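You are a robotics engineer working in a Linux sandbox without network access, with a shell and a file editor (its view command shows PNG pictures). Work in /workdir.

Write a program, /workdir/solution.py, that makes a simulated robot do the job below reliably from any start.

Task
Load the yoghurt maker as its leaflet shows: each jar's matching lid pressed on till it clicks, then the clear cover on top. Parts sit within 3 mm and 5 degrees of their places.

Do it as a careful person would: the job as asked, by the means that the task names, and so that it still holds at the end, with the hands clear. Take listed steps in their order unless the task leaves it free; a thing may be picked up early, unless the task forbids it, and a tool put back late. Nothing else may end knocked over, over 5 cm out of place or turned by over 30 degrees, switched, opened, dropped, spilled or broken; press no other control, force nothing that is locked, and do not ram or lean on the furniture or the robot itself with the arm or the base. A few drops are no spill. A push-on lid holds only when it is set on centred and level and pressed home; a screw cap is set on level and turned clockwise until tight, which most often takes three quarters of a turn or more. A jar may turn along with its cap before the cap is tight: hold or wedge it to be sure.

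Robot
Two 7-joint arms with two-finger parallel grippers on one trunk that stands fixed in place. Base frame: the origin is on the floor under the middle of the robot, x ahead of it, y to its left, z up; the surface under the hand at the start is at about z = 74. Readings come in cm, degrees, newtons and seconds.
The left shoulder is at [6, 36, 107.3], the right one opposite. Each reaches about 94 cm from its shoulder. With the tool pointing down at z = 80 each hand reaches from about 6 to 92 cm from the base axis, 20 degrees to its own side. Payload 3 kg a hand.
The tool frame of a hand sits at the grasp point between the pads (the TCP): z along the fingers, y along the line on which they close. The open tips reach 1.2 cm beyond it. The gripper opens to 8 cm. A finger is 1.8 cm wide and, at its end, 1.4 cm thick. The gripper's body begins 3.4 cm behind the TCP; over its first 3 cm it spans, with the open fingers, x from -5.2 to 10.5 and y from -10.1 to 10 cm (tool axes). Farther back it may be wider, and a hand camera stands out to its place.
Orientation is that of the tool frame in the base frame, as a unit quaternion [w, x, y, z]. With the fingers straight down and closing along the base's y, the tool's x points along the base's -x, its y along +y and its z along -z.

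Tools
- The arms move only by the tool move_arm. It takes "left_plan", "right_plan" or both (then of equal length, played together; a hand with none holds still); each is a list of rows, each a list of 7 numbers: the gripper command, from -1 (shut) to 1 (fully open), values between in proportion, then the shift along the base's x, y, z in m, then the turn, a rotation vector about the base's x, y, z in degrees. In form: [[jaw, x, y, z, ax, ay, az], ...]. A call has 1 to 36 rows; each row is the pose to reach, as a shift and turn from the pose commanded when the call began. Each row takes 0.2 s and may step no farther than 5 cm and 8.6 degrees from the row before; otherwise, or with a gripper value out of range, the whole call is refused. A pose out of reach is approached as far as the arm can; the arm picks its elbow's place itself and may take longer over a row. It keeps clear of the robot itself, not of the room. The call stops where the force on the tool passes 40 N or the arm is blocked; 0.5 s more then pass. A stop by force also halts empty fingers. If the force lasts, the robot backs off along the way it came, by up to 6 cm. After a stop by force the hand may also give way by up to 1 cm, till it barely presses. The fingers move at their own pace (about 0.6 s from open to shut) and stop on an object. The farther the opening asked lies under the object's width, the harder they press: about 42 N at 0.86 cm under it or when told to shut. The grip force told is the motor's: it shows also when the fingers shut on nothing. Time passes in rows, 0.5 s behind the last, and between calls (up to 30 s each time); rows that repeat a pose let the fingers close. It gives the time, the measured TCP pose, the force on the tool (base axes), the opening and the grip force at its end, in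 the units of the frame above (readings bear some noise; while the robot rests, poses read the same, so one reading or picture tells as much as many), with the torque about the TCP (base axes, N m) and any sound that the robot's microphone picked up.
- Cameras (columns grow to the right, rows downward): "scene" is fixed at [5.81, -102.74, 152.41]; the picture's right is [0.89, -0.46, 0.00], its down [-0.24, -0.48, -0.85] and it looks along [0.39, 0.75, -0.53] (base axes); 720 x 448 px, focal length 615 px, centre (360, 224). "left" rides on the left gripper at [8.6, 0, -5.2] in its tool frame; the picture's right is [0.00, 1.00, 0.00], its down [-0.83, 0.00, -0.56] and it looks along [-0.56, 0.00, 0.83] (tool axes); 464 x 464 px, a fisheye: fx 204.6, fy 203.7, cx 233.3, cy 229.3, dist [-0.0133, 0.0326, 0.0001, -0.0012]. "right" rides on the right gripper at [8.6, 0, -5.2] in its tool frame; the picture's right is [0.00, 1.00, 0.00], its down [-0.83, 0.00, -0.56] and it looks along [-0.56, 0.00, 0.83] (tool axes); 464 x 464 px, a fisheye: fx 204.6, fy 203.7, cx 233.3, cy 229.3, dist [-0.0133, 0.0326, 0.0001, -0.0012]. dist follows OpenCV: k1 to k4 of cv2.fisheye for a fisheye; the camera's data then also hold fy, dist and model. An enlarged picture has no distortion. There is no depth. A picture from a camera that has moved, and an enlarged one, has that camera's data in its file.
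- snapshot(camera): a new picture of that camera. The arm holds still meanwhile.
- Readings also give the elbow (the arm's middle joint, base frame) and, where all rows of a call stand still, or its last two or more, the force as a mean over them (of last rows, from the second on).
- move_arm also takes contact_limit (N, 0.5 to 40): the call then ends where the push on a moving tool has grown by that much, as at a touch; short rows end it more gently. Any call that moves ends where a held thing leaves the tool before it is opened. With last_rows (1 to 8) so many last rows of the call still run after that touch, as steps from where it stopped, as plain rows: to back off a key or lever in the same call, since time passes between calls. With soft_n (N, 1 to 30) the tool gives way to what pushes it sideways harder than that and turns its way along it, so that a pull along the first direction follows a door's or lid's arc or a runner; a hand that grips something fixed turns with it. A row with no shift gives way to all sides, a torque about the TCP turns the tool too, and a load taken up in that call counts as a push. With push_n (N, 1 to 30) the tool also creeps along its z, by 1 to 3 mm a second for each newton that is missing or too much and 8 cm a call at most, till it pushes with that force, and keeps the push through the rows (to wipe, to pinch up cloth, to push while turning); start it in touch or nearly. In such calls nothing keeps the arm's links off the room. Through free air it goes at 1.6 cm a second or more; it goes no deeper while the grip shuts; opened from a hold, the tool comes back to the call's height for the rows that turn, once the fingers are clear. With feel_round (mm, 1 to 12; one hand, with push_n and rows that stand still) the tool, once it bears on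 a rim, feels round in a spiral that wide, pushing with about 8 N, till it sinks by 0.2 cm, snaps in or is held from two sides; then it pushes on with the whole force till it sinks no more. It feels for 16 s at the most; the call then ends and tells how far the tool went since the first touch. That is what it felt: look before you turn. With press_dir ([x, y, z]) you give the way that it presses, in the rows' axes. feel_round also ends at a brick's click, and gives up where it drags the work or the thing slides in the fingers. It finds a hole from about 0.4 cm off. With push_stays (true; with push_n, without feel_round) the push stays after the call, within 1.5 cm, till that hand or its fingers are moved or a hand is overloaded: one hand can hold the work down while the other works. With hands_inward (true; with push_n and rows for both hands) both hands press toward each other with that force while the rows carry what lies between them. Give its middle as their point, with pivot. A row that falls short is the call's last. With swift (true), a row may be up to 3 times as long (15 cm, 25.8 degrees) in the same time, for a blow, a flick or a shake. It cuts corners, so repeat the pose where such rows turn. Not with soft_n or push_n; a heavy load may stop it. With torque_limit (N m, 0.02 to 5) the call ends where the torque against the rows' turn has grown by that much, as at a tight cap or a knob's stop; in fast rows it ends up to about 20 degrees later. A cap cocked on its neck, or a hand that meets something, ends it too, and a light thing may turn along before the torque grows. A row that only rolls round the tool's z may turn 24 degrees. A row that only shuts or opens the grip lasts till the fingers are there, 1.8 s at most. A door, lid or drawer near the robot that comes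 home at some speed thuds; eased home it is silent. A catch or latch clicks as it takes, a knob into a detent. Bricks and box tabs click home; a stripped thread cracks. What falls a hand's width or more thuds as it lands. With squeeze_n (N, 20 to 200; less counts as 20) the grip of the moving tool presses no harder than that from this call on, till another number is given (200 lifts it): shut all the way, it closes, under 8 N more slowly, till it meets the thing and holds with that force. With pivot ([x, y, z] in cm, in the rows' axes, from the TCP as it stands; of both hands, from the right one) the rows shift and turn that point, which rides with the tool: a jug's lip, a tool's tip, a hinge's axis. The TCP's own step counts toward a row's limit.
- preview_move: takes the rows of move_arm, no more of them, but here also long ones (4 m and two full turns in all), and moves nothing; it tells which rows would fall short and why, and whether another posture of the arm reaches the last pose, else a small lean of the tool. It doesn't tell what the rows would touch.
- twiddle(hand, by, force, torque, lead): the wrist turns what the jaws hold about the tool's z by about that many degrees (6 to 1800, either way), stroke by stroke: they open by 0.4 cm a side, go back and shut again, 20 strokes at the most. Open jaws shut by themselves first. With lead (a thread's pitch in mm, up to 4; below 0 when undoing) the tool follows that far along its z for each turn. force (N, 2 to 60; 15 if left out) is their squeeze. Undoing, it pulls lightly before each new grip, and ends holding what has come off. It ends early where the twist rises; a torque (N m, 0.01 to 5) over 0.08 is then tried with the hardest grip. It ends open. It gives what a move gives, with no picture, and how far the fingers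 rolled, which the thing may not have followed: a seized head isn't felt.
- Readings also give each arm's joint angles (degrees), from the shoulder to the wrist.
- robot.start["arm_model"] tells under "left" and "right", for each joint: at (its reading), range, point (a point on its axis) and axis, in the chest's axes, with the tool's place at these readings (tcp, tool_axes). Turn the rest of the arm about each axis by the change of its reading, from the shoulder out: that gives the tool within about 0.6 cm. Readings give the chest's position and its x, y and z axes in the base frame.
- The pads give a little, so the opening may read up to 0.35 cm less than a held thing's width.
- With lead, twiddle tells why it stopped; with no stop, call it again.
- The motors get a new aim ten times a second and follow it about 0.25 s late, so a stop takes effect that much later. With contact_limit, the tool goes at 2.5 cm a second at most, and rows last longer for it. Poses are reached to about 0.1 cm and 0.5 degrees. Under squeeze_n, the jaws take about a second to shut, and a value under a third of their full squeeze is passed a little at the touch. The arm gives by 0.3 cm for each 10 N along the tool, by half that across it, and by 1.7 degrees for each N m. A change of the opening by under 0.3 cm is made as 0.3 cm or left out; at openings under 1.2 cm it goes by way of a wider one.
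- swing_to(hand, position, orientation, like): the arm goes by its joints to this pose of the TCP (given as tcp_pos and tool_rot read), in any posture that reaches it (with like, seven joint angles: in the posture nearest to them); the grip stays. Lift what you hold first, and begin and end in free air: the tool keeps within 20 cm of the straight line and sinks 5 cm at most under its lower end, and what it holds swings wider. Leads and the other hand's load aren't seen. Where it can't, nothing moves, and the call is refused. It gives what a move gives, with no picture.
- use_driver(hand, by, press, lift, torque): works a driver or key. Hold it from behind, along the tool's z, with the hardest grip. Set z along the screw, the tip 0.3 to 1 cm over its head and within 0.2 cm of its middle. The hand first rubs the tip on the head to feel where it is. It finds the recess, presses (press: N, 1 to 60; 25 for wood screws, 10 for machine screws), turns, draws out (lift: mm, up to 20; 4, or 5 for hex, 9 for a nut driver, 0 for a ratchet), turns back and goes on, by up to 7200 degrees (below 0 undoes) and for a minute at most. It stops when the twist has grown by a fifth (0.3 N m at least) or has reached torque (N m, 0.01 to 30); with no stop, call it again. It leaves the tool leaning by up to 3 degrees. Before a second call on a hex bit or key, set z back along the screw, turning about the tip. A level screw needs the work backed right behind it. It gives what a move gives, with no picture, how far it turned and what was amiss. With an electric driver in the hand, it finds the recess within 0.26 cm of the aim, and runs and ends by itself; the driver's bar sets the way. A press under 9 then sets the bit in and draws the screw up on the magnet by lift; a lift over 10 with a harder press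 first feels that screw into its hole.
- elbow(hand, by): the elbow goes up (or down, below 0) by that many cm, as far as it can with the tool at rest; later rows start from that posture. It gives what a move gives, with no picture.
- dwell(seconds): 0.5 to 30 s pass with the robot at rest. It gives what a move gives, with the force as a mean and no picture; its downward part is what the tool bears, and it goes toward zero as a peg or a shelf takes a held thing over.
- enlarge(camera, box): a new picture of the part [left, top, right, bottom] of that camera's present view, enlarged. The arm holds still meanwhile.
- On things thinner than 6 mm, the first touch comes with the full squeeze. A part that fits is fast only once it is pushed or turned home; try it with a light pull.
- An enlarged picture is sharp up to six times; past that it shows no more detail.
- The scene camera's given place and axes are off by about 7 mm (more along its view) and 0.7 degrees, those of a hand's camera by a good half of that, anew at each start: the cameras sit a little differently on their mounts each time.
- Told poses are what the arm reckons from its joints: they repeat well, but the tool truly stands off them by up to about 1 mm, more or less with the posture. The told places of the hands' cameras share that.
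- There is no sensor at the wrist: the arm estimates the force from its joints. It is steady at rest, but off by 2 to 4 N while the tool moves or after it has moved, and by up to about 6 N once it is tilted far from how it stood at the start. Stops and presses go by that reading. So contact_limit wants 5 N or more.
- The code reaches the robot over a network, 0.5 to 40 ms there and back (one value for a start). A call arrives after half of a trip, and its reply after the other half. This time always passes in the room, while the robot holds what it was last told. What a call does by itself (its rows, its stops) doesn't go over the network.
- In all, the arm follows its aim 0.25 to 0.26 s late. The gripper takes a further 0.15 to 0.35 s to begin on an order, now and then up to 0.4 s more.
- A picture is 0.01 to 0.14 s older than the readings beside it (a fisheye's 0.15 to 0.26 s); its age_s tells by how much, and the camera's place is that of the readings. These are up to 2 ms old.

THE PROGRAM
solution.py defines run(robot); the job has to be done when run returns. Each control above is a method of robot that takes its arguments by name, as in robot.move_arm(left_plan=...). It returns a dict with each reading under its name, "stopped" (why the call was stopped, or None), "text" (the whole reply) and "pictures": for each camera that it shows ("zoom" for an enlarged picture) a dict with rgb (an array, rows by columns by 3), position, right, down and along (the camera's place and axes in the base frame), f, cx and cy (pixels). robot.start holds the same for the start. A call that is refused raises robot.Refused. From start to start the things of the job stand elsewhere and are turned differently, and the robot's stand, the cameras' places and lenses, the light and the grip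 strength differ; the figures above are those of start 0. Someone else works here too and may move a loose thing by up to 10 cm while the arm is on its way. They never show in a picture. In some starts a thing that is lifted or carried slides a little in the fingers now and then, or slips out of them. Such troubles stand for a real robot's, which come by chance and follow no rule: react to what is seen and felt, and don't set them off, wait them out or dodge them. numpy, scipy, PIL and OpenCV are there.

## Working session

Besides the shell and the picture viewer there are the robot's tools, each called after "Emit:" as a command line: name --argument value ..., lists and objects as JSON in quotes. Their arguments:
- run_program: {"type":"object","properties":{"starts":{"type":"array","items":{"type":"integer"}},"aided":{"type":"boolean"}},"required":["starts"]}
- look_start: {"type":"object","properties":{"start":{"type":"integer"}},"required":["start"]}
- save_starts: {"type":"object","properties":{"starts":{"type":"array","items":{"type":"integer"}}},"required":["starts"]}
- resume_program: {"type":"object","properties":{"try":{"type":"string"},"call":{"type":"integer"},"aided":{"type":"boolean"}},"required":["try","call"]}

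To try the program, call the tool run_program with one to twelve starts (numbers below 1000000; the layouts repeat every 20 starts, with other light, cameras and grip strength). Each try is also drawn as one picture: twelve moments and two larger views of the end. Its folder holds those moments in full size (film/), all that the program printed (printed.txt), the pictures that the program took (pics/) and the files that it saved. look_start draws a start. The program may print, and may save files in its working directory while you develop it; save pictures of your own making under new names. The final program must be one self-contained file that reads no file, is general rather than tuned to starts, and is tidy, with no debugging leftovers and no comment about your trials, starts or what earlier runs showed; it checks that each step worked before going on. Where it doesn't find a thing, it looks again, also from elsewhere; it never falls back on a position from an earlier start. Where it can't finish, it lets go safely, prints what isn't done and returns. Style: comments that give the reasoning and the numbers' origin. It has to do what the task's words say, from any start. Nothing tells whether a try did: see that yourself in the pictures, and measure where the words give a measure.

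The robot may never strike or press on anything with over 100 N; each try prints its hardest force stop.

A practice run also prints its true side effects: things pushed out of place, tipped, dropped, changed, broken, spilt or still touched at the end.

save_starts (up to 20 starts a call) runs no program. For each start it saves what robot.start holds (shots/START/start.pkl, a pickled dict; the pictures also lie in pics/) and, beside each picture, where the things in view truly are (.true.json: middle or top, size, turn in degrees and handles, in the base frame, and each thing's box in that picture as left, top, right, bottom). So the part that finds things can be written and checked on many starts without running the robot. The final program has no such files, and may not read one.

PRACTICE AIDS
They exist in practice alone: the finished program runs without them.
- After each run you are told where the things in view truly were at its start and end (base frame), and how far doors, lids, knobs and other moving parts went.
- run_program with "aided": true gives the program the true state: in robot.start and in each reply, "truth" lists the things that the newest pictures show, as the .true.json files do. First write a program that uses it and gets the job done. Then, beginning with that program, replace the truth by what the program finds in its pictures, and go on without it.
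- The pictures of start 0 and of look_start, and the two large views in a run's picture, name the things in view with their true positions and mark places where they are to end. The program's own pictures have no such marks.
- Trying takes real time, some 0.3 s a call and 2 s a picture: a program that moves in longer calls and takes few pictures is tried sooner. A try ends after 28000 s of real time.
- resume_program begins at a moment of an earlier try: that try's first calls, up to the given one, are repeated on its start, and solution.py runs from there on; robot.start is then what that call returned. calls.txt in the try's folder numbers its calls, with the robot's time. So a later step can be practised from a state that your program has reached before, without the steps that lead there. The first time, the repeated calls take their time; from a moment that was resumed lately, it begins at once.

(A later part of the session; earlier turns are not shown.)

```bash
cd /workdir && cat src/80_handle.py src/90_job.py
```

```text
# ---------------------------------------------------------------- handling one part

SEATING = 12.0      # enough to slide a part down a chamfer


def glance(arm, part, span=13):
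    """A picture of the part from where the hand is; the cover fills a whole one."""
    return [arm.look() if part.kind == "cover" else arm.look(part.middle, span)]


def views_of(arm, part, yaw, over=None):
    """Two pictures of the part, from 12 cm apart near the point `over`. That is as a rule
    right over the part and 20 cm up; 25 cm to take in the cover."""
    if over is None:
        height = max(TABLE_Z + BOARD + (25 if part.kind == "cover" else 20), part.middle[2] + 13)
        over = np.append(part.middle[:2], height)
    views, outward = [], heading(over - arm.shoulder)
    if abs(wrap(yaw - outward)) > 90:       # from beyond the part, the camera may not get far enough
        yaw += 180
    for side in (-1, 1):
        eye, rot = over + about_z(yaw) @ [-8, 6 * side, 0], pointing(yaw)
        short = arm.posture(eye - rot @ CAMERA, rot)[1] - EASY_STRETCH
        arm.aim_camera(eye, yaw, np.clip(3 * short, 0, 20))     # leaning out by 3 degrees gains 1 cm of reach
        views += glance(arm, part, 18)
    return views


def fit_closely(part, views, board, others):
    """The part's pose from close-ups. It scores zero if they don't show its colour there."""
    if not any(coloured(part.colour or "blue", part.middle[None], [view])[0] for view in views):
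        return replace(part, score=0.0)
    level = about_z(heading(part.rot[:, 0]))
    standing = fit_standing(replace(part, pos=on_ground(part.middle, board), rot=level), views, 0.25)
    free = refine(part, views, 0.2, 3)
    if part.kind != "cover" and (standing.score < SURE or part.lean > 5):
        near = part.middle + grid(*[[-1.1, 0, 1.1]] * 3)
        free = best_of([free, replace(hunt(part.kind, near, views, board, others), colour=part.colour)], -np.inf)
    # A free fit always gains a little, but is less sure than one that stands on the known level.
    seen = standing if standing.score > free.score - 0.08 else free
    return right_side_up(seen, views) if part.kind == "lid" else seen


class Hold:
    """A part in the fingers. `held` is its pose in the tool's frame."""

    def __init__(self, arm, part):
        self.arm, self.part, self.taken_at = arm, part, arm.tool
        held = arm.tool.inverse().carry(part)
        self.held = replace(held, pos=held.pos - held.middle * [0, 1, 0])       # the jaws centre it

    @property
    def now(self):
        return self.arm.tool.carry(self.held)

    def firm(self):
        return abs(self.arm.gap - width_of(self.now, self.arm.rot) + 0.1) < 0.45    # the pads give a little

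    def check(self):
        if not self.firm():
            raise Setback(f"the {self.part.name} isn't in the fingers")

    def measure(self):
        """See how the part sits in the fingers; it may have slid or swivelled between the pads."""
        self.check()
        guess, tool, seen = self.now, self.arm.tool, None
        views = glance(self.arm, guess, 10)
        for doubt in (0.1, 0.3, 0.8):       # a large slide is believed only if it fits clearly better
            fit = refine(guess, views, [doubt, 0.12, doubt], [1.5, 15 * doubt, 1.5], tool.rot, rounds=14)
            if fit.score > (seen.score + 0.03 if seen else SEEN):
                seen = fit
            if fit.score > SURE and doubt > 0.1:
                break
        if seen is None:
            raise Setback(f"it doesn't show how the {self.part.name} sits in the fingers")
        self.held = tool.inverse().carry(seen)

    def tool_for(self, goal):
        """The tool's pose that brings the part to the goal, turning as little as it can."""
        axis, rot = self.now.axis, self.arm.rot
        if self.part.kind == "cover":
            rot = goal.rot @ self.held.rot.T
        elif angle_between(axis, goal.axis) > 1.5:      # less is within the fit's scatter
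            rot = turn(unit(np.cross(axis, goal.axis)) * angle_between(axis, goal.axis)) @ rot
        return goal.pos - rot @ self.held.pos, rot

    def lower(self, goal, above):
        """Let the part down from `above` its goal until it touches."""
        pos, rot = self.tool_for(goal)
        self.arm.move(raised(pos, self.part.kind), rot)
        self.arm.sink(pos + above * UP, rot)
        if not self.arm.creep(-(above + 1.5) * UP, 0.15, SEATING)["stopped"]:
            raise Setback(f"nothing bears the {self.part.name} where it should")
        self.check()

    def feel_in(self):
        """Search in a small spiral under a light push, for a part that has stopped on an edge."""
        self.arm.follow([(self.arm.pos, self.arm.rot)] * 2, push_n=9, feel_round=3, press_dir=[0, 0, -1])
        self.check()

    def is_down(self, goal, margin):
        """Whether the part is as low as its goal. If it seems not, it may only have slid down the pads."""
        if self.now.pos[2] > goal.pos[2] + margin:
            self.measure()
        return self.now.pos[2] <= goal.pos[2] + margin

    def put_back(self):
        pos = self.taken_at.pos
        with suppress(Setback):
            self.arm.move(raised(self.arm.pos, self.part.kind))
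            self.arm.move(raised(pos, self.part.kind), self.taken_at.rot)
        if self.firm():
            self.arm.creep((pos[2] - self.arm.pos[2] - 1.5) * UP, 0.3, TOUCH)

    def release(self):
        self.arm.set_jaw(opening_for(self.now, self.arm.rot))
        if self.now.lean > 40:      # it may roll; let it come to rest between the fingers
            self.arm.robot.dwell(seconds=3)
        self.arm.move(raised(self.arm.pos, self.part.kind))


def take(carry):
    """Come down round the part and grip it."""
    arm, part, (pos, rot) = carry.arm, carry.part, carry.pick
    arm.jaw = opening_for(part, rot)
    arm.move(raised(pos, part.kind), rot)
    above = {"jar": 5.0, "lid": 2.5, "cover": 3.0}[part.kind]       # the fingertips are still over the part
    arm.sink(pos + above * UP, rot)
    # Someone else works here too, so make sure of the part before the fingers pass beside it.
    seen = fit_standing(part, glance(arm, part), 0.15)
    if seen.score < SEEN or np.linalg.norm(seen.pos - part.pos) > 0.45:
        raise Setback(f"the {part.name} isn't where it was")
    arm.creep(pos - arm.pos, 0.35, TOUCH)
    if arm.pos[2] > pos[2] + 0.4:
        raise Setback(f"the hand met something on its way down to the {part.name}")
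    arm.set_jaw(0)
    return Hold(arm, part)


def press(arm, lid):
    """Press the lid's middle with the shut fingertips. Returns whether it clicked."""
    pos, clicks = lid.at(LID_H * UP) - arm.rot @ fingertip(arm.rot), arm.clicks
    arm.set_jaw(0)
    for force in (28, 38):      # a click takes up to about 25 N
        arm.move(pos + 0.6 * UP)
        arm.creep(-3.0 * UP, 0.1, force)
        if arm.clicks > clicks:
            return True
    return False


# ---------------------------------------------------------------- the job

# Camera stations of the left hand (the right one mirrors them): the place from the
# maker's foot, yaw and tilt. Together they show all of the board from three sides.
OVERVIEW = [((-24, 22, 30), 20, -12), ((-12, 32, 33), 0, -12), ((-1, 24, 29), -40, -5),
            ((-11, 11, 33), 0, -12), ((-19, 2, 30), 0, 20)]
ELSEWHERE = [((-30, 6, 26), 0, -15), ((-20, 36, 24), -30, -10), ((-4, 34, 24), -20, 5), ((2, 10, 26), 20, 10)]
# Widely different yaws part a camera's own errors from the maker's place.
ROUND_MAKER = [((-6, 13, 25), -70, -10), ((-6, 0, 30), 0, -12), ((-9, -10, 27), 60, 0)]
PATIENCE = 20       # so many steps in a row may pass without one more part in its place


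class Job:
    def __init__(self, robot):
        self.robot = robot
        readings = dict(robot.start)
        self.arms = [Arm(robot, side, readings) for side in HANDS]
        self.maker = self.board = self.leaflet = None
        self.colours = None         # for each well, from the leaflet
        self.loose = []             # the parts that are not in their places
        self.placed = set()         # (kind, well); the cover counts as well 0's
        self.clicked = set()        # wells
        self.hold = None

    # ---- what belongs where

    def goal(self, kind, well):
        if kind == "cover":
            return Thing(kind, self.maker.at(DECK * UP), self.maker.rot)
        return Thing(kind, well_floor(self.maker, well) + (kind == "lid") * LID_SEAT * UP, np.eye(3),
                     self.colours[well])

    def open_places(self):
        """In the leaflet's order: all jars, all lids, the cover."""
        return [place for place in [*product(("jar", "lid"), range(6)), ("cover", 0)] if place not in self.placed]

    def load(self):
        return [self.goal(*place) for place in self.placed]

    def things(self, *but):
        return [t for t in [self.board, self.maker, self.leaflet] + self.load() + self.loose if t not in but]

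    def missing(self):
        wanted = Counter((kind, self.goal(kind, well).colour) for kind, well in self.open_places())
        return list((wanted - Counter((part.kind, part.colour) for part in self.loose)).elements())

    # ---- looking

    def use(self, arm):
        for other in self.arms:
            if other is not arm:
                other.park()

    def tour(self, stations, middle, span=None):
        views = []
        for arm in self.arms:
            self.use(arm)
            for (x, y, z), yaw, tilt in stations:
                arm.aim_camera(middle + [x, arm.sign * y, z], arm.sign * yaw, tilt)
                views.append(arm.look(middle + DECK * UP, span) if span else arm.look())
        return views

    def refit_maker(self, maker, views, **options):
        empty = [well for well in range(6) if ("jar", well) not in self.placed]
        parts = [t for t in self.load() + self.loose + ([self.hold.now] if self.hold else []) if t.kind != "cover"]
        return fit_maker(maker, views, empty, parts, **options)

    def get_bearings(self):
        """Find the maker, calibrate the hands' cameras on it, read the leaflet and find the parts."""
        first = [arm.first_view for arm in self.arms] + [View(self.robot.start["pictures"]["scene"], Calibration())]
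        rough, views = find_maker(first), []
        ahead = np.array([self.arms[0].shoulder[0] + 55, 0, TABLE_Z])       # the middle of the arms' reach
        for stations in (OVERVIEW, ELSEWHERE):
            views += self.tour(stations, rough.pos if rough else ahead)
            rough = find_maker(views)
            if rough is None:
                continue
            close = self.tour(ROUND_MAKER, rough.pos, 28)
            mounts = [arm.calibration.mount for arm in self.arms]
            maker = fit_maker(rough, views + close, mounts=mounts, reaches=FROM_AFAR)
            self.maker = face_label(maker, views + close) if maker.score > 0.4 else None
            if self.maker is None:
                continue
            learn_casts(self.maker, close)
            self.board, self.leaflet = find_board(self.maker, views), find_leaflet(self.maker, views)
            self.colours = self.board and self.leaflet and read_leaflet(self.leaflet, views)
            if self.colours:
                self.take_stock(views)
                return
        raise Setback("the yoghurt maker, its board or its leaflet isn't found")

    def in_place(self, place, views):
        """The jar or lid as it is seen in its place, or None."""
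        goal, least = self.goal(*place), SEEN
        seen = fit_standing(replace(self.goal("jar", place[1]), kind="seated jar"), views, 0.2)
        if goal.kind == "lid":      # an open jar looks a little like one, so it has to fit better
            least, seen = max(least, seen.score), fit_standing(goal, views, 0.2)
        return seen if seen.score > least and np.linalg.norm(seen.pos - goal.pos) < 0.6 else None

    def is_placed(self, place, views):
        """Whether the place holds its part: one that was put there, or one that fell home."""
        goal = self.goal(*place)
        top = goal.at((YOGHURT_H if goal.kind == "jar" else LID_H) * UP + grid([0, -1.4, 1.4], [0, -1.4, 1.4], [0]))
        if goal.kind == "jar" and place in self.placed:     # it may be hidden; it is gone only if the maker shows
            return np.mean([shows("blue", view.tint(top)) & view.sees(top) for view in views]) < 0.25
        if goal.kind == "lid" and place[1] in self.clicked:
            return True
        return self.in_place(place, views) and coloured(goal.colour, top, views)[0]

    def inspect(self, guess):
        """Close-ups tell a part from clutter. They are taken from high over the board,
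        since tall things may stand beside it."""
        arm = min(self.arms, key=lambda arm: np.linalg.norm(arm.shoulder - guess.pos))
        self.use(arm)
        over = self.board.at([*np.clip(self.board.local(guess.middle)[:2], np.negative(BOARD_HALF), BOARD_HALF), 28])
        return fit_closely(guess, views_of(arm, guess, 0, over), self.board, self.things(self.board, guess))

    def take_stock(self, views):
        """Find all loose parts anew; for what is missing, look from elsewhere too."""
        self.loose = []
        for share in (CLEAR_SHARE, LEAST_SHARE):
            if share == LEAST_SHARE:
                views = views + self.tour(ELSEWHERE, self.maker.pos)
            if ("cover", "") in self.missing():
                self.loose += filter(None, [find_cover(self.maker, self.board, views)])
            wanted = [(kind, colour) for kind, colour in self.missing() if kind != "cover"]
            self.loose += find_parts(wanted, self.things(self.board), self.board, views, self.inspect, share)
            if not self.missing():
                break

    def survey(self):
        """After a surprise nothing is taken for granted, not even the maker's place."""
        views, rough, self.loose = self.tour(OVERVIEW, self.maker.pos), self.maker, []
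        for _ in range(2):
            close = self.tour(ROUND_MAKER[1:], rough.pos, 30)
            maker = self.refit_maker(rough, close, reaches=FROM_AFAR)
            if maker.score > 0.4:
                break
            rough = find_maker(views) or rough
            if rough.rot[:, 0] @ self.maker.rot[:, 0] < 0:
                rough = replace(rough, rot=about_z(180) @ rough.rot)
        else:
            raise Setback("the yoghurt maker isn't found")
        self.maker = maker
        self.placed = {place for place in product(("jar", "lid"), range(6)) if self.is_placed(place, close)}
        self.take_stock(views + close)

    # ---- moving parts

    def plan(self, part, place, arms):
        """The first carries toward the place, the best one first; `arms` are preferred."""
        others, goal = self.things(part), self.goal(*place)
        if any(distance(t, goal.middle) < JAR_R for t in self.loose if t is not part):
            return []
        carries = plan_carries(part, goal, [], self.arms, others)
        if part.kind == "cover":    # it fits either way round
            carries += plan_carries(part, replace(goal, rot=about_z(180) @ goal.rot), [], self.arms, others)
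        elif not carries or carries[0].cost > REGRIP_COST:
            carries = plan_carries(part, goal, free_stops(part, self.board, others), self.arms, others)
        return sorted(carries, key=lambda c: c.cost + 3 * (c.arm not in arms))

    def confirmed(self, carries):
        """The first of the carries that the robot itself says it can make."""
        for carry in carries:
            self.use(carry.arm)
            if carry.arm.can_pass(carry.waypoints()):
                return carry
        for carry in carries[:1]:
            carry.arm.mishaps += [Thing("tool", *carry.pick), Thing("tool", *carry.put)]
        raise Setback("no part that is due can be gripped and brought to its place")

    def options(self):
        """Cost, place and carries for each part that is due and can be gripped. What fell on the maker
        comes first, and a lid that could roll away. Then the far wells do, as a hand that leans out to
        them needs the room over the near ones. A part that would be carried over others waits for them."""
        places, options = self.open_places(), []
        for place, part in product(places, self.loose):
            goal = self.goal(*place)
            if place[0] == places[0][0] and part.name == goal.name:
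                track = np.linspace(part.middle, np.where(UP > 0, part.middle, goal.pos), 30)
                under = sum(distance(t, track).min() < JAR_R for t in self.loose if t is not part)
                urgent = aloft(part) or (part.kind == "lid" and abs(part.lean - 90) < 50)
                carries = self.plan(part, place, self.arms)
                if carries:
                    options.append((carries[0].cost + 4 * under - 1.5 * goal.pos[0] - 60 * urgent, place, carries))
        return options

    def choose(self):
        """The next place to fill, and the carry that starts on it."""
        options, due = self.options(), self.open_places()[0][0]
        if not options:     # from afar, a part may only seem to be wedged in
            looked = [self.inspect(part) if part.kind == due else part for part in self.loose]
            self.loose = [part for part in looked if part.kind != due or part.score > SEEN]
            options = self.options()
        if not options:
            raise Setback(f"no {due} that is due was found where it can be gripped")
        _, place, carries = min(options, key=lambda option: option[0])
        return place, self.confirmed(carries)

    def aim(self, place, goal):
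        """The goal as the carrying hand's own camera sees it, so that its errors cancel."""
        kind, well = place
        arm = self.hold.arm
        if kind == "lid":
            seen = self.in_place(("jar", well), [arm.look(goal.pos, 11)])
            shift = seen and seen.pos - well_floor(self.maker, well)
        else:
            views = [arm.look(goal.pos, 15) if kind == "jar" else arm.look()]
            seen = best_of([self.refit_maker(self.maker, views, reaches=NEARBY)], 0.25)
            shift = seen and seen.at(self.maker.local(goal.pos)) - goal.pos
        if not seen or np.linalg.norm(shift) > 0.6:
            raise Setback(f"the place for the {goal.name} isn't where it was")
        self.maker = replace(self.maker, pos=self.maker.pos + shift)
        return replace(goal, pos=goal.pos + shift)

    def seat(self, place, goal):
        """Set the held part into its place. It meets an edge, if any, this high over it:"""
        edge = {"jar": DECK - WELL_FLOOR, "lid": JAR_H - LID_SEAT, "cover": MAKER_H - DECK}[goal.kind]
        hold = self.hold
        for attempt in range(3):
            hold.measure()
            goal = self.aim(place, goal)
            hold.lower(goal, edge + 0.9)
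            if attempt and not hold.is_down(goal, 0.3 * edge):      # not at first, as it drags the maker
                hold.feel_in()
            if hold.is_down(goal, 0.3 * edge):
                return
            hold.arm.move(raised(hold.arm.pos, goal.kind))
        raise Setback(f"the {goal.name} doesn't go home")

    def let_go(self):
        hold, self.hold = self.hold, None
        hold.release()

    def bring(self):
        """Move one part: into its place, or to a stop on the way there."""
        place, carry = self.choose()
        part = fit_closely(carry.part, views_of(carry.arm, carry.part, yaw_of(carry.pick[1])),
                           self.board, self.things(self.board, carry.part))
        if part.score < SEEN:
            raise Setback(f"the {part.name} isn't where it was")
        self.loose[self.loose.index(carry.part)] = part
        carries = self.plan(part, place, [carry.arm])
        if not carries:     # as it really lies, it has to wait for more room
            return
        carry = self.confirmed(carries)
        arm, goal, clicks = carry.arm, carry.goal, carry.arm.clicks
        self.hold = take(carry)
        self.hold.check()
        self.loose.remove(part)
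        for pose in carry.waypoints()[2:4]:
            arm.move(*pose)
        if np.linalg.norm(goal.pos - self.goal(*place).pos) > 1:
            self.hold.measure()
            self.hold.lower(goal, 1.5)
            self.let_go()
            self.loose.append(goal)
            return
        try:
            self.seat(place, goal)
        finally:
            if goal.kind == "lid" and arm.clicks > clicks:      # an easy lid clicks as it is set on
                self.clicked.add(place[1])
        self.let_go()
        if goal.kind == "cover":
            self.check_cover(arm)
        elif self.in_place(place, glance(arm, goal)):
            self.placed.add(place)
        else:
            raise Setback(f"the {goal.name} isn't seen in its place")

    def check_cover(self, arm):
        """Measure the cover against the maker. If one side rides on the rim, the knob stands
        0.35 cm too high; then the cover is loose again, to be set on anew."""
        views = views_of(arm, self.goal("cover", 0), yaw_of(arm.rot))
        self.maker = best_of([self.refit_maker(self.maker, views)], 0.25) or self.maker
        goal = self.goal("cover", 0)
        seen = best_of([refine(goal, views, doubt, 10 * doubt, rounds=14) for doubt in (0.08, 0.2)], SEEN)
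        if not seen:
            raise Setback("the cover isn't seen in its place")
        off = seen.middle - goal.middle
        if off[2] < 0.14 and np.linalg.norm(off) < 0.35 and seen.lean < 2:
            self.placed.add(("cover", 0))
        else:
            self.loose.append(seen)

    def press_home(self, well):
        """Press a lid till it clicks. One that won't is loose again, to be set on anew."""
        place, lid = ("lid", well), self.goal("lid", well)
        self.placed.remove(place)
        nearest = min(self.arms, key=lambda arm: np.linalg.norm(arm.pos - lid.pos))
        carry = self.confirmed(self.plan(lid, place, [nearest]))
        carry.arm.move(*carry.waypoints()[0])
        lid = self.in_place(place, glance(carry.arm, lid))
        if not lid:
            raise Setback(f"the {carry.part.name} isn't seen in its place")
        if press(carry.arm, lid):
            self.placed.add(place)
            self.clicked.add(well)
        else:
            self.loose.append(lid)
        carry.arm.move(*carry.waypoints()[0])

    def make_safe(self):
        """Put back what is still held, and lift both hands clear."""
        if self.hold is not None:
            if self.hold.firm():
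                self.hold.put_back()
            self.let_go()
        for arm in self.arms:
            if arm.pos[2] < CARRY_Z["cover"] - 0.5:
                arm.move(raised(arm.pos, "cover"))

    def work(self):
        surprised, most, patience = False, 0, PATIENCE
        while ("cover", 0) not in self.placed and patience:
            unclicked = [well for kind, well in self.placed if kind == "lid" and well not in self.clicked]
            try:
                if surprised or not self.colours:
                    self.make_safe()
                    self.survey() if self.colours else self.get_bearings()
                    surprised = False
                elif unclicked:
                    self.press_home(unclicked[0])
                else:
                    self.bring()
            except (Setback, self.robot.Refused) as why:
                print(f"Looking again: {why}")
                surprised = True
                for arm in self.arms:       # so that the next attempt takes another grip
                    arm.mishaps.append(arm.tool)
            patience = PATIENCE if len(self.placed) > most else patience - 1
            most = max(most, len(self.placed))

    def report(self):
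        if not self.colours:
            return "Nothing is done: the yoghurt maker, its board or its leaflet wasn't found."
        undone = [f"the {self.goal(*place).name} isn't in its place" for place in self.open_places()]
        undone += [f"a {self.colours[well]} lid hasn't clicked" for kind, well in self.placed
                   if kind == "lid" and well not in self.clicked]
        return "Not done: " + "; ".join(undone) if undone else "Done: six jars, six clicked lids and the cover."


def run(robot):
    job = Job(robot)
    job.work()
    with suppress(Setback, robot.Refused):
        job.make_safe()
        job.use(None)
    print(job.report())
```

```bash
cd /workdir && cat src/60_arm.py src/45_solids.py; cat dev/syn.py dev/drops.py; diff -r dev/src_023 src | head -150
```

```text
# ---------------------------------------------------------------- the arms

DOWN = np.diag([-1.0, 1.0, -1.0])       # fingers down, camera toward the robot
OPEN = 8.0
TOUCH = 8.0                             # twice the force reading's error while the arm moves
LEAST_BEND, MOST_ROLL = -33.0, 164.0    # the ends of the last two joints, as the arm's model gives them
FULL_STRETCH, EASY_STRETCH = 70.5, 67.0  # shoulder to wrist; the two links add up to 71.9


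class Setback(Exception):
    """A step didn't work. The job looks at the table again and goes on from what it sees."""


def pointing(yaw, tilt=0.0, roll=0.0):
    """A tool orientation; a positive tilt swings the fingers away from the camera's side."""
    return Rotation.from_euler("ZYX", [yaw, -tilt, roll], degrees=True).as_matrix() @ DOWN


def yaw_of(rot):
    return heading(np.cross(rot[:, 1], UP))


def rotvec(rot):
    return Rotation.from_matrix(rot).as_rotvec(degrees=True)


class Arm:
    """One arm with its gripper and camera. Both arms share `readings`, the newest reply."""

    def __init__(self, robot, side, readings):
        self.robot, self.side, self.readings = robot, side, readings
        self.sign = 1 if side == "left" else -1
        self.jaw = OPEN
        self.clicks = 0             # heard during this arm's moves
        self.calibration = Calibration()
        self.first_pose = self.tool
        self.first_view = View(robot.start["pictures"][side], self.calibration, self.rot)
        model = robot.start["arm_model"][side]
        self.shoulder = np.add(robot.start["chest position"], model["point"][0])
        self.parking = self.shoulder + [42, 2 * self.sign, 8]       # with the elbow over the shoulder
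        self.mid_roll = self.sign * float(np.mean(model["range"][6]))   # the arms mirror each other
        wrist = np.subtract(model["point"][5], model["tcp"])
        self.wrist_back = abs(wrist @ model["axis"][6])
        self.wrist_aside = np.sqrt(wrist @ wrist - self.wrist_back ** 2)
        links = np.diff(np.array(model["point"])[[1, 3, 4]], axis=0)
        self.links = np.linalg.norm(links, axis=1)                  # upper arm and forearm
        self.crank = abs(wrap(angle_between(links[1], model["axis"][4]), 180))      # the elbow is offset
        self.mishaps = []           # tool poses at which something went wrong

    @property
    def pos(self):
        return np.array(self.readings[f"{self.side}_tcp_pos"], float)

    @property
    def rot(self):
        return Rotation.from_quat(np.roll(self.readings[f"{self.side}_tool_rot"], -1)).as_matrix()

    @property
    def tool(self):
        return Thing("tool", self.pos, self.rot)

    @property
    def gap(self):
        return self.readings[f"{self.side}_finger_gap"]

    def posture(self, pos, rot):
        """For tool poses: the wrist's centre, its distance from the shoulder, and the last
        joint's angle. Toward full stretch the wrist's offset points at the shoulder."""
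        x, z = rot[..., 0], rot[..., 2]
        back = pos - self.wrist_back * z
        inward = self.shoulder - back
        inward = unit(inward - (inward * z).sum(-1, keepdims=True) * z)
        wrist = back + self.wrist_aside * inward
        roll = np.degrees(np.arctan2((np.cross(x, inward) * z).sum(-1), (x * inward).sum(-1)))
        return wrist, np.linalg.norm(wrist - self.shoulder, axis=-1), self.mid_roll + wrap(roll - self.mid_roll)

    def bend(self, wrist, rot):
        """The sixth joint's angle with the elbow straight up: how far the hand hangs from the forearm."""
        reach, (upper, fore) = wrist - self.shoulder, self.links
        far, z = np.linalg.norm(reach, axis=-1), rot[..., 2]
        forearm = np.arcsin(-reach[..., 2] / far) + np.arccos(
            np.clip((far ** 2 + fore ** 2 - upper ** 2) / (2 * far * fore), -1, 1))
        return np.degrees(np.arctan2(-z[..., 2], (z * unit(reach * [1, 1, 0])).sum(-1)) - forearm) - self.crank

    def way(self, start, end, shares):
        """Poses along the straight line, turning the way round that the last joint allows."""
        angles = []
        for pos, rot in (start, end):
            yaw, pitch, roll = Rotation.from_matrix(rot @ DOWN).as_euler("ZYX", degrees=True)
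            middle = heading(pos - self.shoulder) + self.mid_roll
            angles.append(np.array([middle + wrap(yaw - middle), -pitch, roll]))
        return [(start[0] + s * (end[0] - start[0]), pointing(*(angles[0] + s * (angles[1] - angles[0]))))
                for s in shares]

    def rows(self, poses, origin):
        return {f"{self.side}_plan": [[float(v) for v in (self.jaw / 4 - 1, *(pos - origin[0]) / 100,
                                                          *rotvec(rot @ origin[1].T))] for pos, rot in poses]}

    def follow(self, poses, **options):
        """Play the poses as rows, 36 to a call. Rows count from the commanded pose, which in
        free air is within 0.1 cm of the measured one."""
        origin = self.pos, self.rot
        for i in range(0, len(poses), 36):
            reply = self.robot.move_arm(**self.rows(poses[i:i + 36], origin), **options)
            self.readings.update(reply)
            self.clicks += any(sound in reply["text"].partition("heard")[2] for sound in ("snap", "click"))
            origin = poses[i:i + 36][-1]
            if reply["stopped"]:
                break
        return reply

    def can_pass(self, poses):
        """Ask the robot whether the arm gets through these poses, one after the other."""
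        poses = [(self.pos, self.rot)] + list(poses)
        path = [p for a, b in zip(poses, poses[1:]) for p in self.way(a, b, (1 / 3, 2 / 3, 1))]
        try:
            return "would fall short" not in self.robot.preview_move(**self.rows(path, poses[0]))["text"]
        except self.robot.Refused:
            return False

    def move(self, pos, rot=None):
        """Go through free air with a soft start and stop, and come to rest for a picture."""
        start, end = (self.pos, self.rot), (np.asarray(pos, float), self.rot if rot is None else rot)
        rots = np.array([r for _, r in self.way(start, end, np.linspace(0, 1, 9))])
        swing = 8 * np.linalg.norm(rotvec(rots[1:] @ rots[:-1].transpose(0, 2, 1)), axis=1).max()
        # The middle rows are 1.5 times the mean; a row may take 5 cm and 8.6 degrees.
        count = int(1.5 * max(np.linalg.norm(end[0] - start[0]) / 4.5, swing / 8.0)) + 1
        s = np.arange(1, count + 1) / count
        reply = self.follow(self.way(start, end, [*(s * s * (3 - 2 * s)), 1, 1]))
        if reply["stopped"]:
            raise Setback(reply["stopped"])
        if np.linalg.norm(self.pos - end[0]) > 1.5:
            raise Setback(f"the {self.side} hand can't get where it should")

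    def creep(self, shift, step, limit):
        """Go straight in short rows until the push has grown by `limit`."""
        count = int(np.linalg.norm(shift) / step) + 1
        return self.follow([(self.pos + shift * (i + 1) / count, self.rot) for i in range(count)],
                           contact_limit=limit)

    def sink(self, pos, rot):
        """Go down to hover over the work, ready to stop at anything that was overlooked."""
        if self.creep(pos - self.pos, 0.5, TOUCH)["stopped"]:
            raise Setback(f"the {self.side} hand was stopped on its way down")
        self.move(pos, rot)         # takes out the joints' play
        if np.linalg.norm(self.pos - pos) > 0.3:
            raise Setback(f"the {self.side} hand falls short of its aim")

    def set_jaw(self, opening):
        self.jaw = min(opening, OPEN)
        self.follow([(self.pos, self.rot)] * 3)

    def look(self, at=None, span=None):
        """The whole picture, or a close-up that is `span` cm wide at the point `at`."""
        if at is None:
            picture = self.robot.snapshot(camera=self.side)["pictures"][self.side]
        else:       # the camera rides with the tool, so its first view tells where the point shows
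            point, size = self.first_pose.at(self.tool.local(at)), len(self.first_view.rgb)
            half = np.clip(span / 2 * self.first_view.pixels_per_cm(point), size / 12, size / 3)
            middle = np.clip(self.first_view.project(point), half, size - half)
            box = [int(v) for v in (*(middle - half), *(middle + half))]
            picture = self.robot.enlarge(camera=self.side, box=box)["pictures"]["zoom"]
        return View(picture, self.calibration, self.rot, self.gap)

    def swing(self, pos, rot):
        """Go by the joints into the posture that has the elbow straight up."""
        q, (wrist, _, roll) = self.readings[f"{self.side}_joint angles"], self.posture(pos, rot)
        like = [-self.sign * heading(wrist - self.shoulder), q[1], 0.0, q[3], 0.0, q[5], self.sign * float(roll)]
        self.readings.update(self.robot.swing_to(
            hand=self.side, position=pos.tolist(), like=like,
            orientation=np.roll(Rotation.from_matrix(rot).as_quat(), 1).tolist()))

    def untwist(self):
        """Rows let the first and third joints drift against each other, which in time swings
        the elbow far out to the side. Undo that where the hand is, in free air."""
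        q = self.readings[f"{self.side}_joint angles"]
        if abs(q[2]) > 15 and abs(q[1]) > 8:    # with the upper arm upright it does no harm
            with suppress(self.robot.Refused):
                self.swing(self.pos, self.rot)

    def aim_camera(self, eye, yaw, tilt):
        """Bring the camera to `eye`, or as near as the arm gets with ease."""
        middle = heading(eye - self.shoulder) + self.mid_roll
        rot = pointing(middle + np.clip(wrap(yaw - middle), 35 - MOST_ROLL, MOST_ROLL - 35), tilt)
        pos = eye - rot @ CAMERA
        for _ in range(4):
            stretch = self.posture(pos, rot)[1]
            pos = pos + unit((self.shoulder - pos) * [1, 1, 0]) * (stretch - np.clip(stretch, 30, EASY_STRETCH))
        self.untwist()
        self.jaw = OPEN
        if self.can_pass([(pos, rot)]):
            self.move(pos, rot)

    def park(self):
        """Out of the other arm's way."""
        if np.linalg.norm(self.pos - self.parking) < 2:
            return
        self.untwist()
        if self.can_pass([(self.parking, DOWN)]):
            self.move(self.parking, DOWN)
            self.untwist()
        else:
            self.swing(self.parking, DOWN)


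# ---------------------------------------------------------------- solids

# Upright prisms in each thing's frame: middle, half sizes, rounding, bottom and top.
SOLIDS = {
    "jar": [((0, 0), (0, 0), JAR_R, 0, JAR_H)],
    "lid": [((0, 0), (0, 0), LID_R, 0, LID_H)],
    "cover": [((0, 0), COVER_HALF, 0, 0, COVER_H), ((0, 0), (0, 0), KNOB_R, 0, KNOB_TOP)],
    "maker": [((0, 0), MAKER_HALF, 0, 0, DECK)] + [
        (side * np.subtract(MAKER_HALF, RIM / 2), np.where(side, RIM / 2, MAKER_HALF), 0, 0, MAKER_H)
        for side in np.vstack([np.eye(2), -np.eye(2)])],
    "board": [((0, 0), BOARD_HALF, 0, -5, BOARD), ((0, 0), (200, 200), 0, -50, 0)],     # and the table
    "leaflet": [(SHEET_MIDDLE, SHEET_HALF, 0.5, -20, 0.2)],
}
NESTING = {("jar", "maker"): DECK - WELL_FLOOR, ("lid", "jar"): JAR_H - LID_SEAT}     # these are hollow


def distance(thing, points):
    """How far the points are outside the thing; below zero inside it."""
    local, nearest = thing.local(points), np.inf
    for middle, half, rounding, bottom, top in SOLIDS[thing.kind]:
        x, y = (np.abs(local[..., k] - middle[k]) - half[k] for k in (0, 1))
        side = np.hypot(np.maximum(x, 0), np.maximum(y, 0)) + np.minimum(np.maximum(x, y), 0) - rounding
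        end = np.maximum(bottom - local[..., 2], local[..., 2] - top)
        nearest = np.minimum(nearest, np.hypot(np.maximum(side, 0), np.maximum(end, 0))
                             + np.minimum(np.maximum(side, end), 0))
    return nearest


def overlap(kind, middles, things):
    """How deep a jar or lid with its middle at these places would at least cut into other things."""
    half = min(MIDDLE[kind], WIDTH[kind] / 2)
    return np.max([half - NESTING.get((kind, t.kind), 0) - distance(t, middles) for t in things], 0, initial=0)


def hidden(things, eye, points):
    """Which points lie behind one of the things, or nearly so, as seen from `eye`."""
    rays = points + unit(eye - points) * np.arange(0.5, 20, 0.7)[:, None, None]
    behind = np.zeros(len(points), bool)
    for thing in things:
        behind |= (distance(thing, rays) < 0.3).any(0)
    return behind
# planner on synthetic layouts
from lib import *
class Rb: start=pickle.load(open('shots/0/start.pkl','rb'))
def eul(r): y,p,q=Rotation.from_matrix(r@DOWN).as_euler('ZYX',degrees=True); return f'{y:.0f}/{-p:.0f}'
def rest(kind,xy,out,lean,board,colour):
    rot=about_z(heading(out))@turn([0,lean,0]); t=Thing(kind,np.array([*xy,80.])-MIDDLE[kind]*rot[:,2],rot,colour)
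    surf=np.array([about_z(a)@[r,0,h] for a in range(0,360,15) for r in(WIDTH[kind]/2,1.3,0) for h in np.linspace(0,2*MIDDLE[kind],5)])
    p=t.at(surf); t.pos=t.pos-(p[:,2]-on_ground(p,board)[:,2]).min()*UP; return t
def layout(n):
    r=np.random.default_rng(n); j=Job(Rb); j.confirmed=lambda cs:cs[0]
    b=j.board=Thing('board',np.array([r.uniform(42,72),r.uniform(-11,20),74]),about_z(r.uniform(-105,-75)))
    j.leaflet=Thing('leaflet',b.at([10.5,29,6]),b.rot@turn([58.5,0,0])); j.colours=['white','white','pink','pink','green','green']
    cv=Thing('cover',b.at([26,7.3,BOARD]),b.rot); j.loose=[cv]
    while True:
        odd=r.random()<.3; j.maker=Thing('maker',b.at([odd*r.uniform(-5,5),7+odd*r.uniform(-3,4),BOARD]),b.rot@about_z(odd*(90*r.integers(4)+r.uniform(-10,10))))
        if distance(cv,j.maker.at(grid([-12,0,12],[-8.3,0,8.3],[1]))).min()>1: break
    T=truth(r.integers(20)); c=[t for t in T if 'cover' in t['name']][0]; B=Thing('b',np.array(c['centre']),about_z(c['yaw']))
    for t in T:
        if 'jar' not in t['name']: continue
        kind=t['name'][-3:]; q0=np.clip((B.local(np.array(t['centre']))+[26,7.3,0])[:2],[-38,-16],[38,16])
        for k in range(300):
            q=q0+r.uniform(-1,1,2)*(2.5+k/30); over=np.abs(q)-BOARD_HALF; a=over.argmax(); out=b.rot@(np.sign(q[a])*np.eye(3)[a]); lean=0
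            xy=b.at([*q,0])[:2]
            if 0<over[a]<2.5:
                if kind=='lid': lean=r.uniform(14,24)
                elif over[a]>1.6: lean=r.uniform(14,24)
                else: lean=r.choice([71,90,90]); xy=xy+out[:2]*r.uniform(3.5,5); out=about_z(r.uniform(-20,20))@out
            p=rest(kind,xy,out,lean,b,t['name'].split()[0])
            if min(distance(o,p.middle*[1,1,0]+75.8*UP) for o in j.loose+[j.maker,j.leaflet])>4.4: break
        j.loose.append(p)
    return j
def play(j,n):
    o=[]
    for step in range(25):
        if not j.open_places(): break
        try: place,c=j.choose()
        except Setback as e:
            k=j.open_places()[0][0]; o.append('FAIL '+' '.join(f'{p.name}{p.middle}l{p.lean:.0f}@{heading(p.axis):.0f}' for p in j.loose if p.kind==k)+f' maker{j.maker.pos[:2]}@{heading(j.maker.rot[:,0]):.0f} {[j.goal(*p).pos[:2] for p in j.open_places() if p[0]==k]}'); break
        j.loose.remove(c.part); home=np.linalg.norm(c.goal.pos-j.goal(*place).pos)<1
        j.placed.add(place) if home else j.loose.append(c.goal)
        if not home: o.append(f"{c.part.kind[0]}{c.part.lean:.0f}>{c.goal.lean:.0f}")
    return o
if __name__=='__main__':
    st=[]
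    for n in eval(sys.argv[1]):
        o=play(layout(n),n); st+=o
        if any('FAIL' in x for x in o): print(n,*o,flush=True)
    print(Counter(x for x in st if 'FAIL' not in x))
# ---- injected drops (development only)
_D=dict(rows=None,n=0,P=dict(jar=.3,lid=.3,cover=.5),MAX=5,lo=3,hi=24)
_tk=take
def take(c):
    h=_tk(c); r=_D.setdefault('rng',np.random.default_rng(int(c.arm.first_view.rgb.sum())%100000))
    _D['rows']=int(r.integers(_D['lo'],_D['hi'])) if r.random()<_D['P'][c.part.kind] and _D['n']<_D['MAX'] and not _D.get('last') else None
    _D['last']=False
    return h
_fl=Arm.follow
def _follow(s,poses,**o):
    if _D['rows'] is None or o or _S['job'].hold is None or s.jaw>0: 
        if o: _D['rows']=None
        return _fl(s,poses,**o)
    k=_D['rows']
    if k>=len(poses): _D['rows']-=len(poses); return _fl(s,poses)
    _D.update(rows=None,n=_D['n']+1,last=True); org=s.pos,s.rot; key=s.side+'_plan'
    a=s.rows(poses[:k],org)[key]; s.jaw=8.0; b=s.rows((poses+poses[-1:]*3)[k:k+3],org)[key]
    s.readings.update(s.robot.move_arm(**{key:a+b})); s.set_jaw(0); s.look()
    raise Setback('DROP '+_S['job'].hold.part.name)
Arm.follow=_follow
_D.update(P=dict(jar=.25,lid=.4,cover=.6),MAX=4,lo=6,hi=15)
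_gb=Job.get_bearings
def _gb2(s):
    _gb(s)
    if not _D.get('FLIP'): return
    r=np.random.default_rng(int(s.arms[0].first_view.rgb.sum())%100000)
    if r.random()>_D['FLIP']: return
    cs=[]
    for part in [t for t in s.loose if t.kind=='lid' and t.colour==COLOURS[int(s.maker.pos[0]*10)%3]]:
        spot=free_stops(part,s.board,s.things(part))[0].pos
        for yaw in range(0,360,45):
            rot=about_z(yaw)@turn([0,110,0]); cs+=plan_carries(part,replace(part,rot=rot,pos=spot+5.5*UP),[],s.arms,s.things(part))[:3]
    c=s.confirmed(sorted(cs,key=lambda c:c.cost)); h=_tk(c)
    for p in c.waypoints()[2:]: c.arm.move(*p)
    h.release(); raise Setback('DROP flip')
Job.get_bearings=_gb2
diff -r dev/src_023/10_head.py src/10_head.py
23c23
< MAKER_HALF = (12.0, 8.3)        # the label is on the maker's -y wall
---
> MAKER_HALF, LABEL_HALF = (12.0, 8.3), 5.7   # the label is on the maker's -y wall
diff -r dev/src_023/30_maker.py src/30_maker.py
47c47,48
<     # The rim's outer edge counts where its wall is turned away from the camera.
---
>     # The rim's outer edge counts where its wall is turned away from the camera. Jars may hide all
>     # of that, so a full maker needs the other walls' feet too, less sharp, and only beside the label.
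49,53c50,54
<         out = sign * np.eye(3)[k]
<         if eye @ out < MAKER_HALF[k] - 0.5:
<             along = np.arange(2 - MAKER_HALF[1 - k], MAKER_HALF[1 - k] - 1.9, 0.5)
<             points.append(out * (MAKER_HALF[k] - RIM_BEVEL) + MAKER_H * UP + along[:, None] * np.eye(3)[1 - k])
<             inward.append(np.tile(-out, (len(along), 1)))
---
>         out, along = sign * np.eye(3)[k], np.arange(2 - MAKER_HALF[1 - k], MAKER_HALF[1 - k] - 1.9, 0.5)
>         edge = out * (MAKER_HALF[k] - RIM_BEVEL) + along[:, None] * np.eye(3)[1 - k]
>         away = eye @ out < MAKER_HALF[k] - 0.5
>         points.append(edge + MAKER_H * UP if away else edge[(np.abs(edge[:, 0]) > LABEL_HALF) & (not open_wells)])
>         inward.append(np.tile(-out, (len(points[-1]), 1)))
111c112
<         prior = [x[:2] / 2, [height, x[3] / (0.2 if reaches is NEARBY else 5)], x[4:] / 0.15]
---
>         prior = [x[[0, 1, 3]] / ((0.05, 0.05, 0.2) if reaches is NEARBY else (2, 2, 5)), [height], x[4:] / 0.15]
diff -r dev/src_023/70_plan.py src/70_plan.py
16c16,25
< def opening_for(part):
---
> def endwise(part, rot):
>     """Whether the jaws close along the part's axis at these orientations of the tool."""
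>     return np.abs(rot[..., 1] @ part.axis) > 0.7
> 
> 
> def width_of(part, rot):
>     return np.where(endwise(part, rot), 2 * MIDDLE[part.kind], WIDTH[part.kind])
> 
> 
> def opening_for(part, rot):
18c27
<     return WIDTH[part.kind] + (0.8 if aloft(part) and part.kind != "cover" else 1.3)
---
>     return width_of(part, rot) + (0.8 if aloft(part) and part.kind != "cover" else 1.3)
21,25c30,33
< def hand_shape(opening):
<     """Points on the fingers, and on the body, its side box and the camera (tool's frame)."""
<     half = opening / 2
<     finger = np.vstack([grid([-FINGER_HALF, 0, FINGER_HALF], [half, half + 1.4], [TIP]),
<                         grid([-1, 1], [half, half + 1.9], [-1.0]), grid([-1, 1], [half + 2.7], [-2.6])])
---
> def hand_shape(openings):
>     """Points on the fingers for each opening, and on the body, its side box and the camera (tool's frame)."""
>     finger = np.vstack([grid([-FINGER_HALF, 0, FINGER_HALF], [0, 1.4], [TIP]), grid([-1, 1], [0, 1.9], [-1.0]),
>                         grid([-1, 1], [2.7], [-2.6])]) + openings[:, None, None] * [0, 0.5, 0]
30c38
<     return np.vstack([finger, finger * [1, -1, 1]]), body
---
>     return np.hstack([finger, finger * [1, -1, 1]]), body
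81a90,91
>         if part.kind == "jar":      # one that has rolled up to something is taken endwise, by its rim and foot
>             local.append((np.array([JAR_R - 0.9, 0, JAR_H / 2]), turn([90, 0, 0]) @ pointing(0, -90)))
89c99
<         cost = 8 * (1 + rot[:, 2, 2]) + 100 * rot[:, 2, 1] ** 2
---
>         cost = 8 * (1 + rot[:, 2, 2]) + 100 * rot[:, 2, 1] ** 2 + 5 * endwise(part, rot)
92c102
<         fingers, body = (pos[:, None] + points @ rot.transpose(0, 2, 1) for points in hand_shape(opening_for(part)))
---
>         fingers, body = (pos[:, None] + p @ rot.transpose(0, 2, 1) for p in hand_shape(opening_for(part, rot)))
diff -r dev/src_023/80_handle.py src/80_handle.py
19c19,21
<     views = []
---
>     views, outward = [], heading(over - arm.shoulder)
>     if abs(wrap(yaw - outward)) > 90:       # from beyond the part, the camera may not get far enough
>         yaw += 180
56c58
<         return abs(self.arm.gap - WIDTH[self.part.kind] + 0.1) < 0.45           # the pads give a little
---
>         return abs(self.arm.gap - width_of(self.now, self.arm.rot) + 0.1) < 0.45    # the pads give a little
115c117
<         self.arm.set_jaw(opening_for(self.now))
---
>         self.arm.set_jaw(opening_for(self.now, self.arm.rot))
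124c126
<     arm.jaw = opening_for(part)
---
>     arm.jaw = opening_for(part, rot)
diff -r dev/src_023/90_job.py src/90_job.py
12c12
< PATIENCE = 13       # so many steps in a row may pass without one more part in its place
---
> PATIENCE = 20       # so many steps in a row may pass without one more part in its place
```

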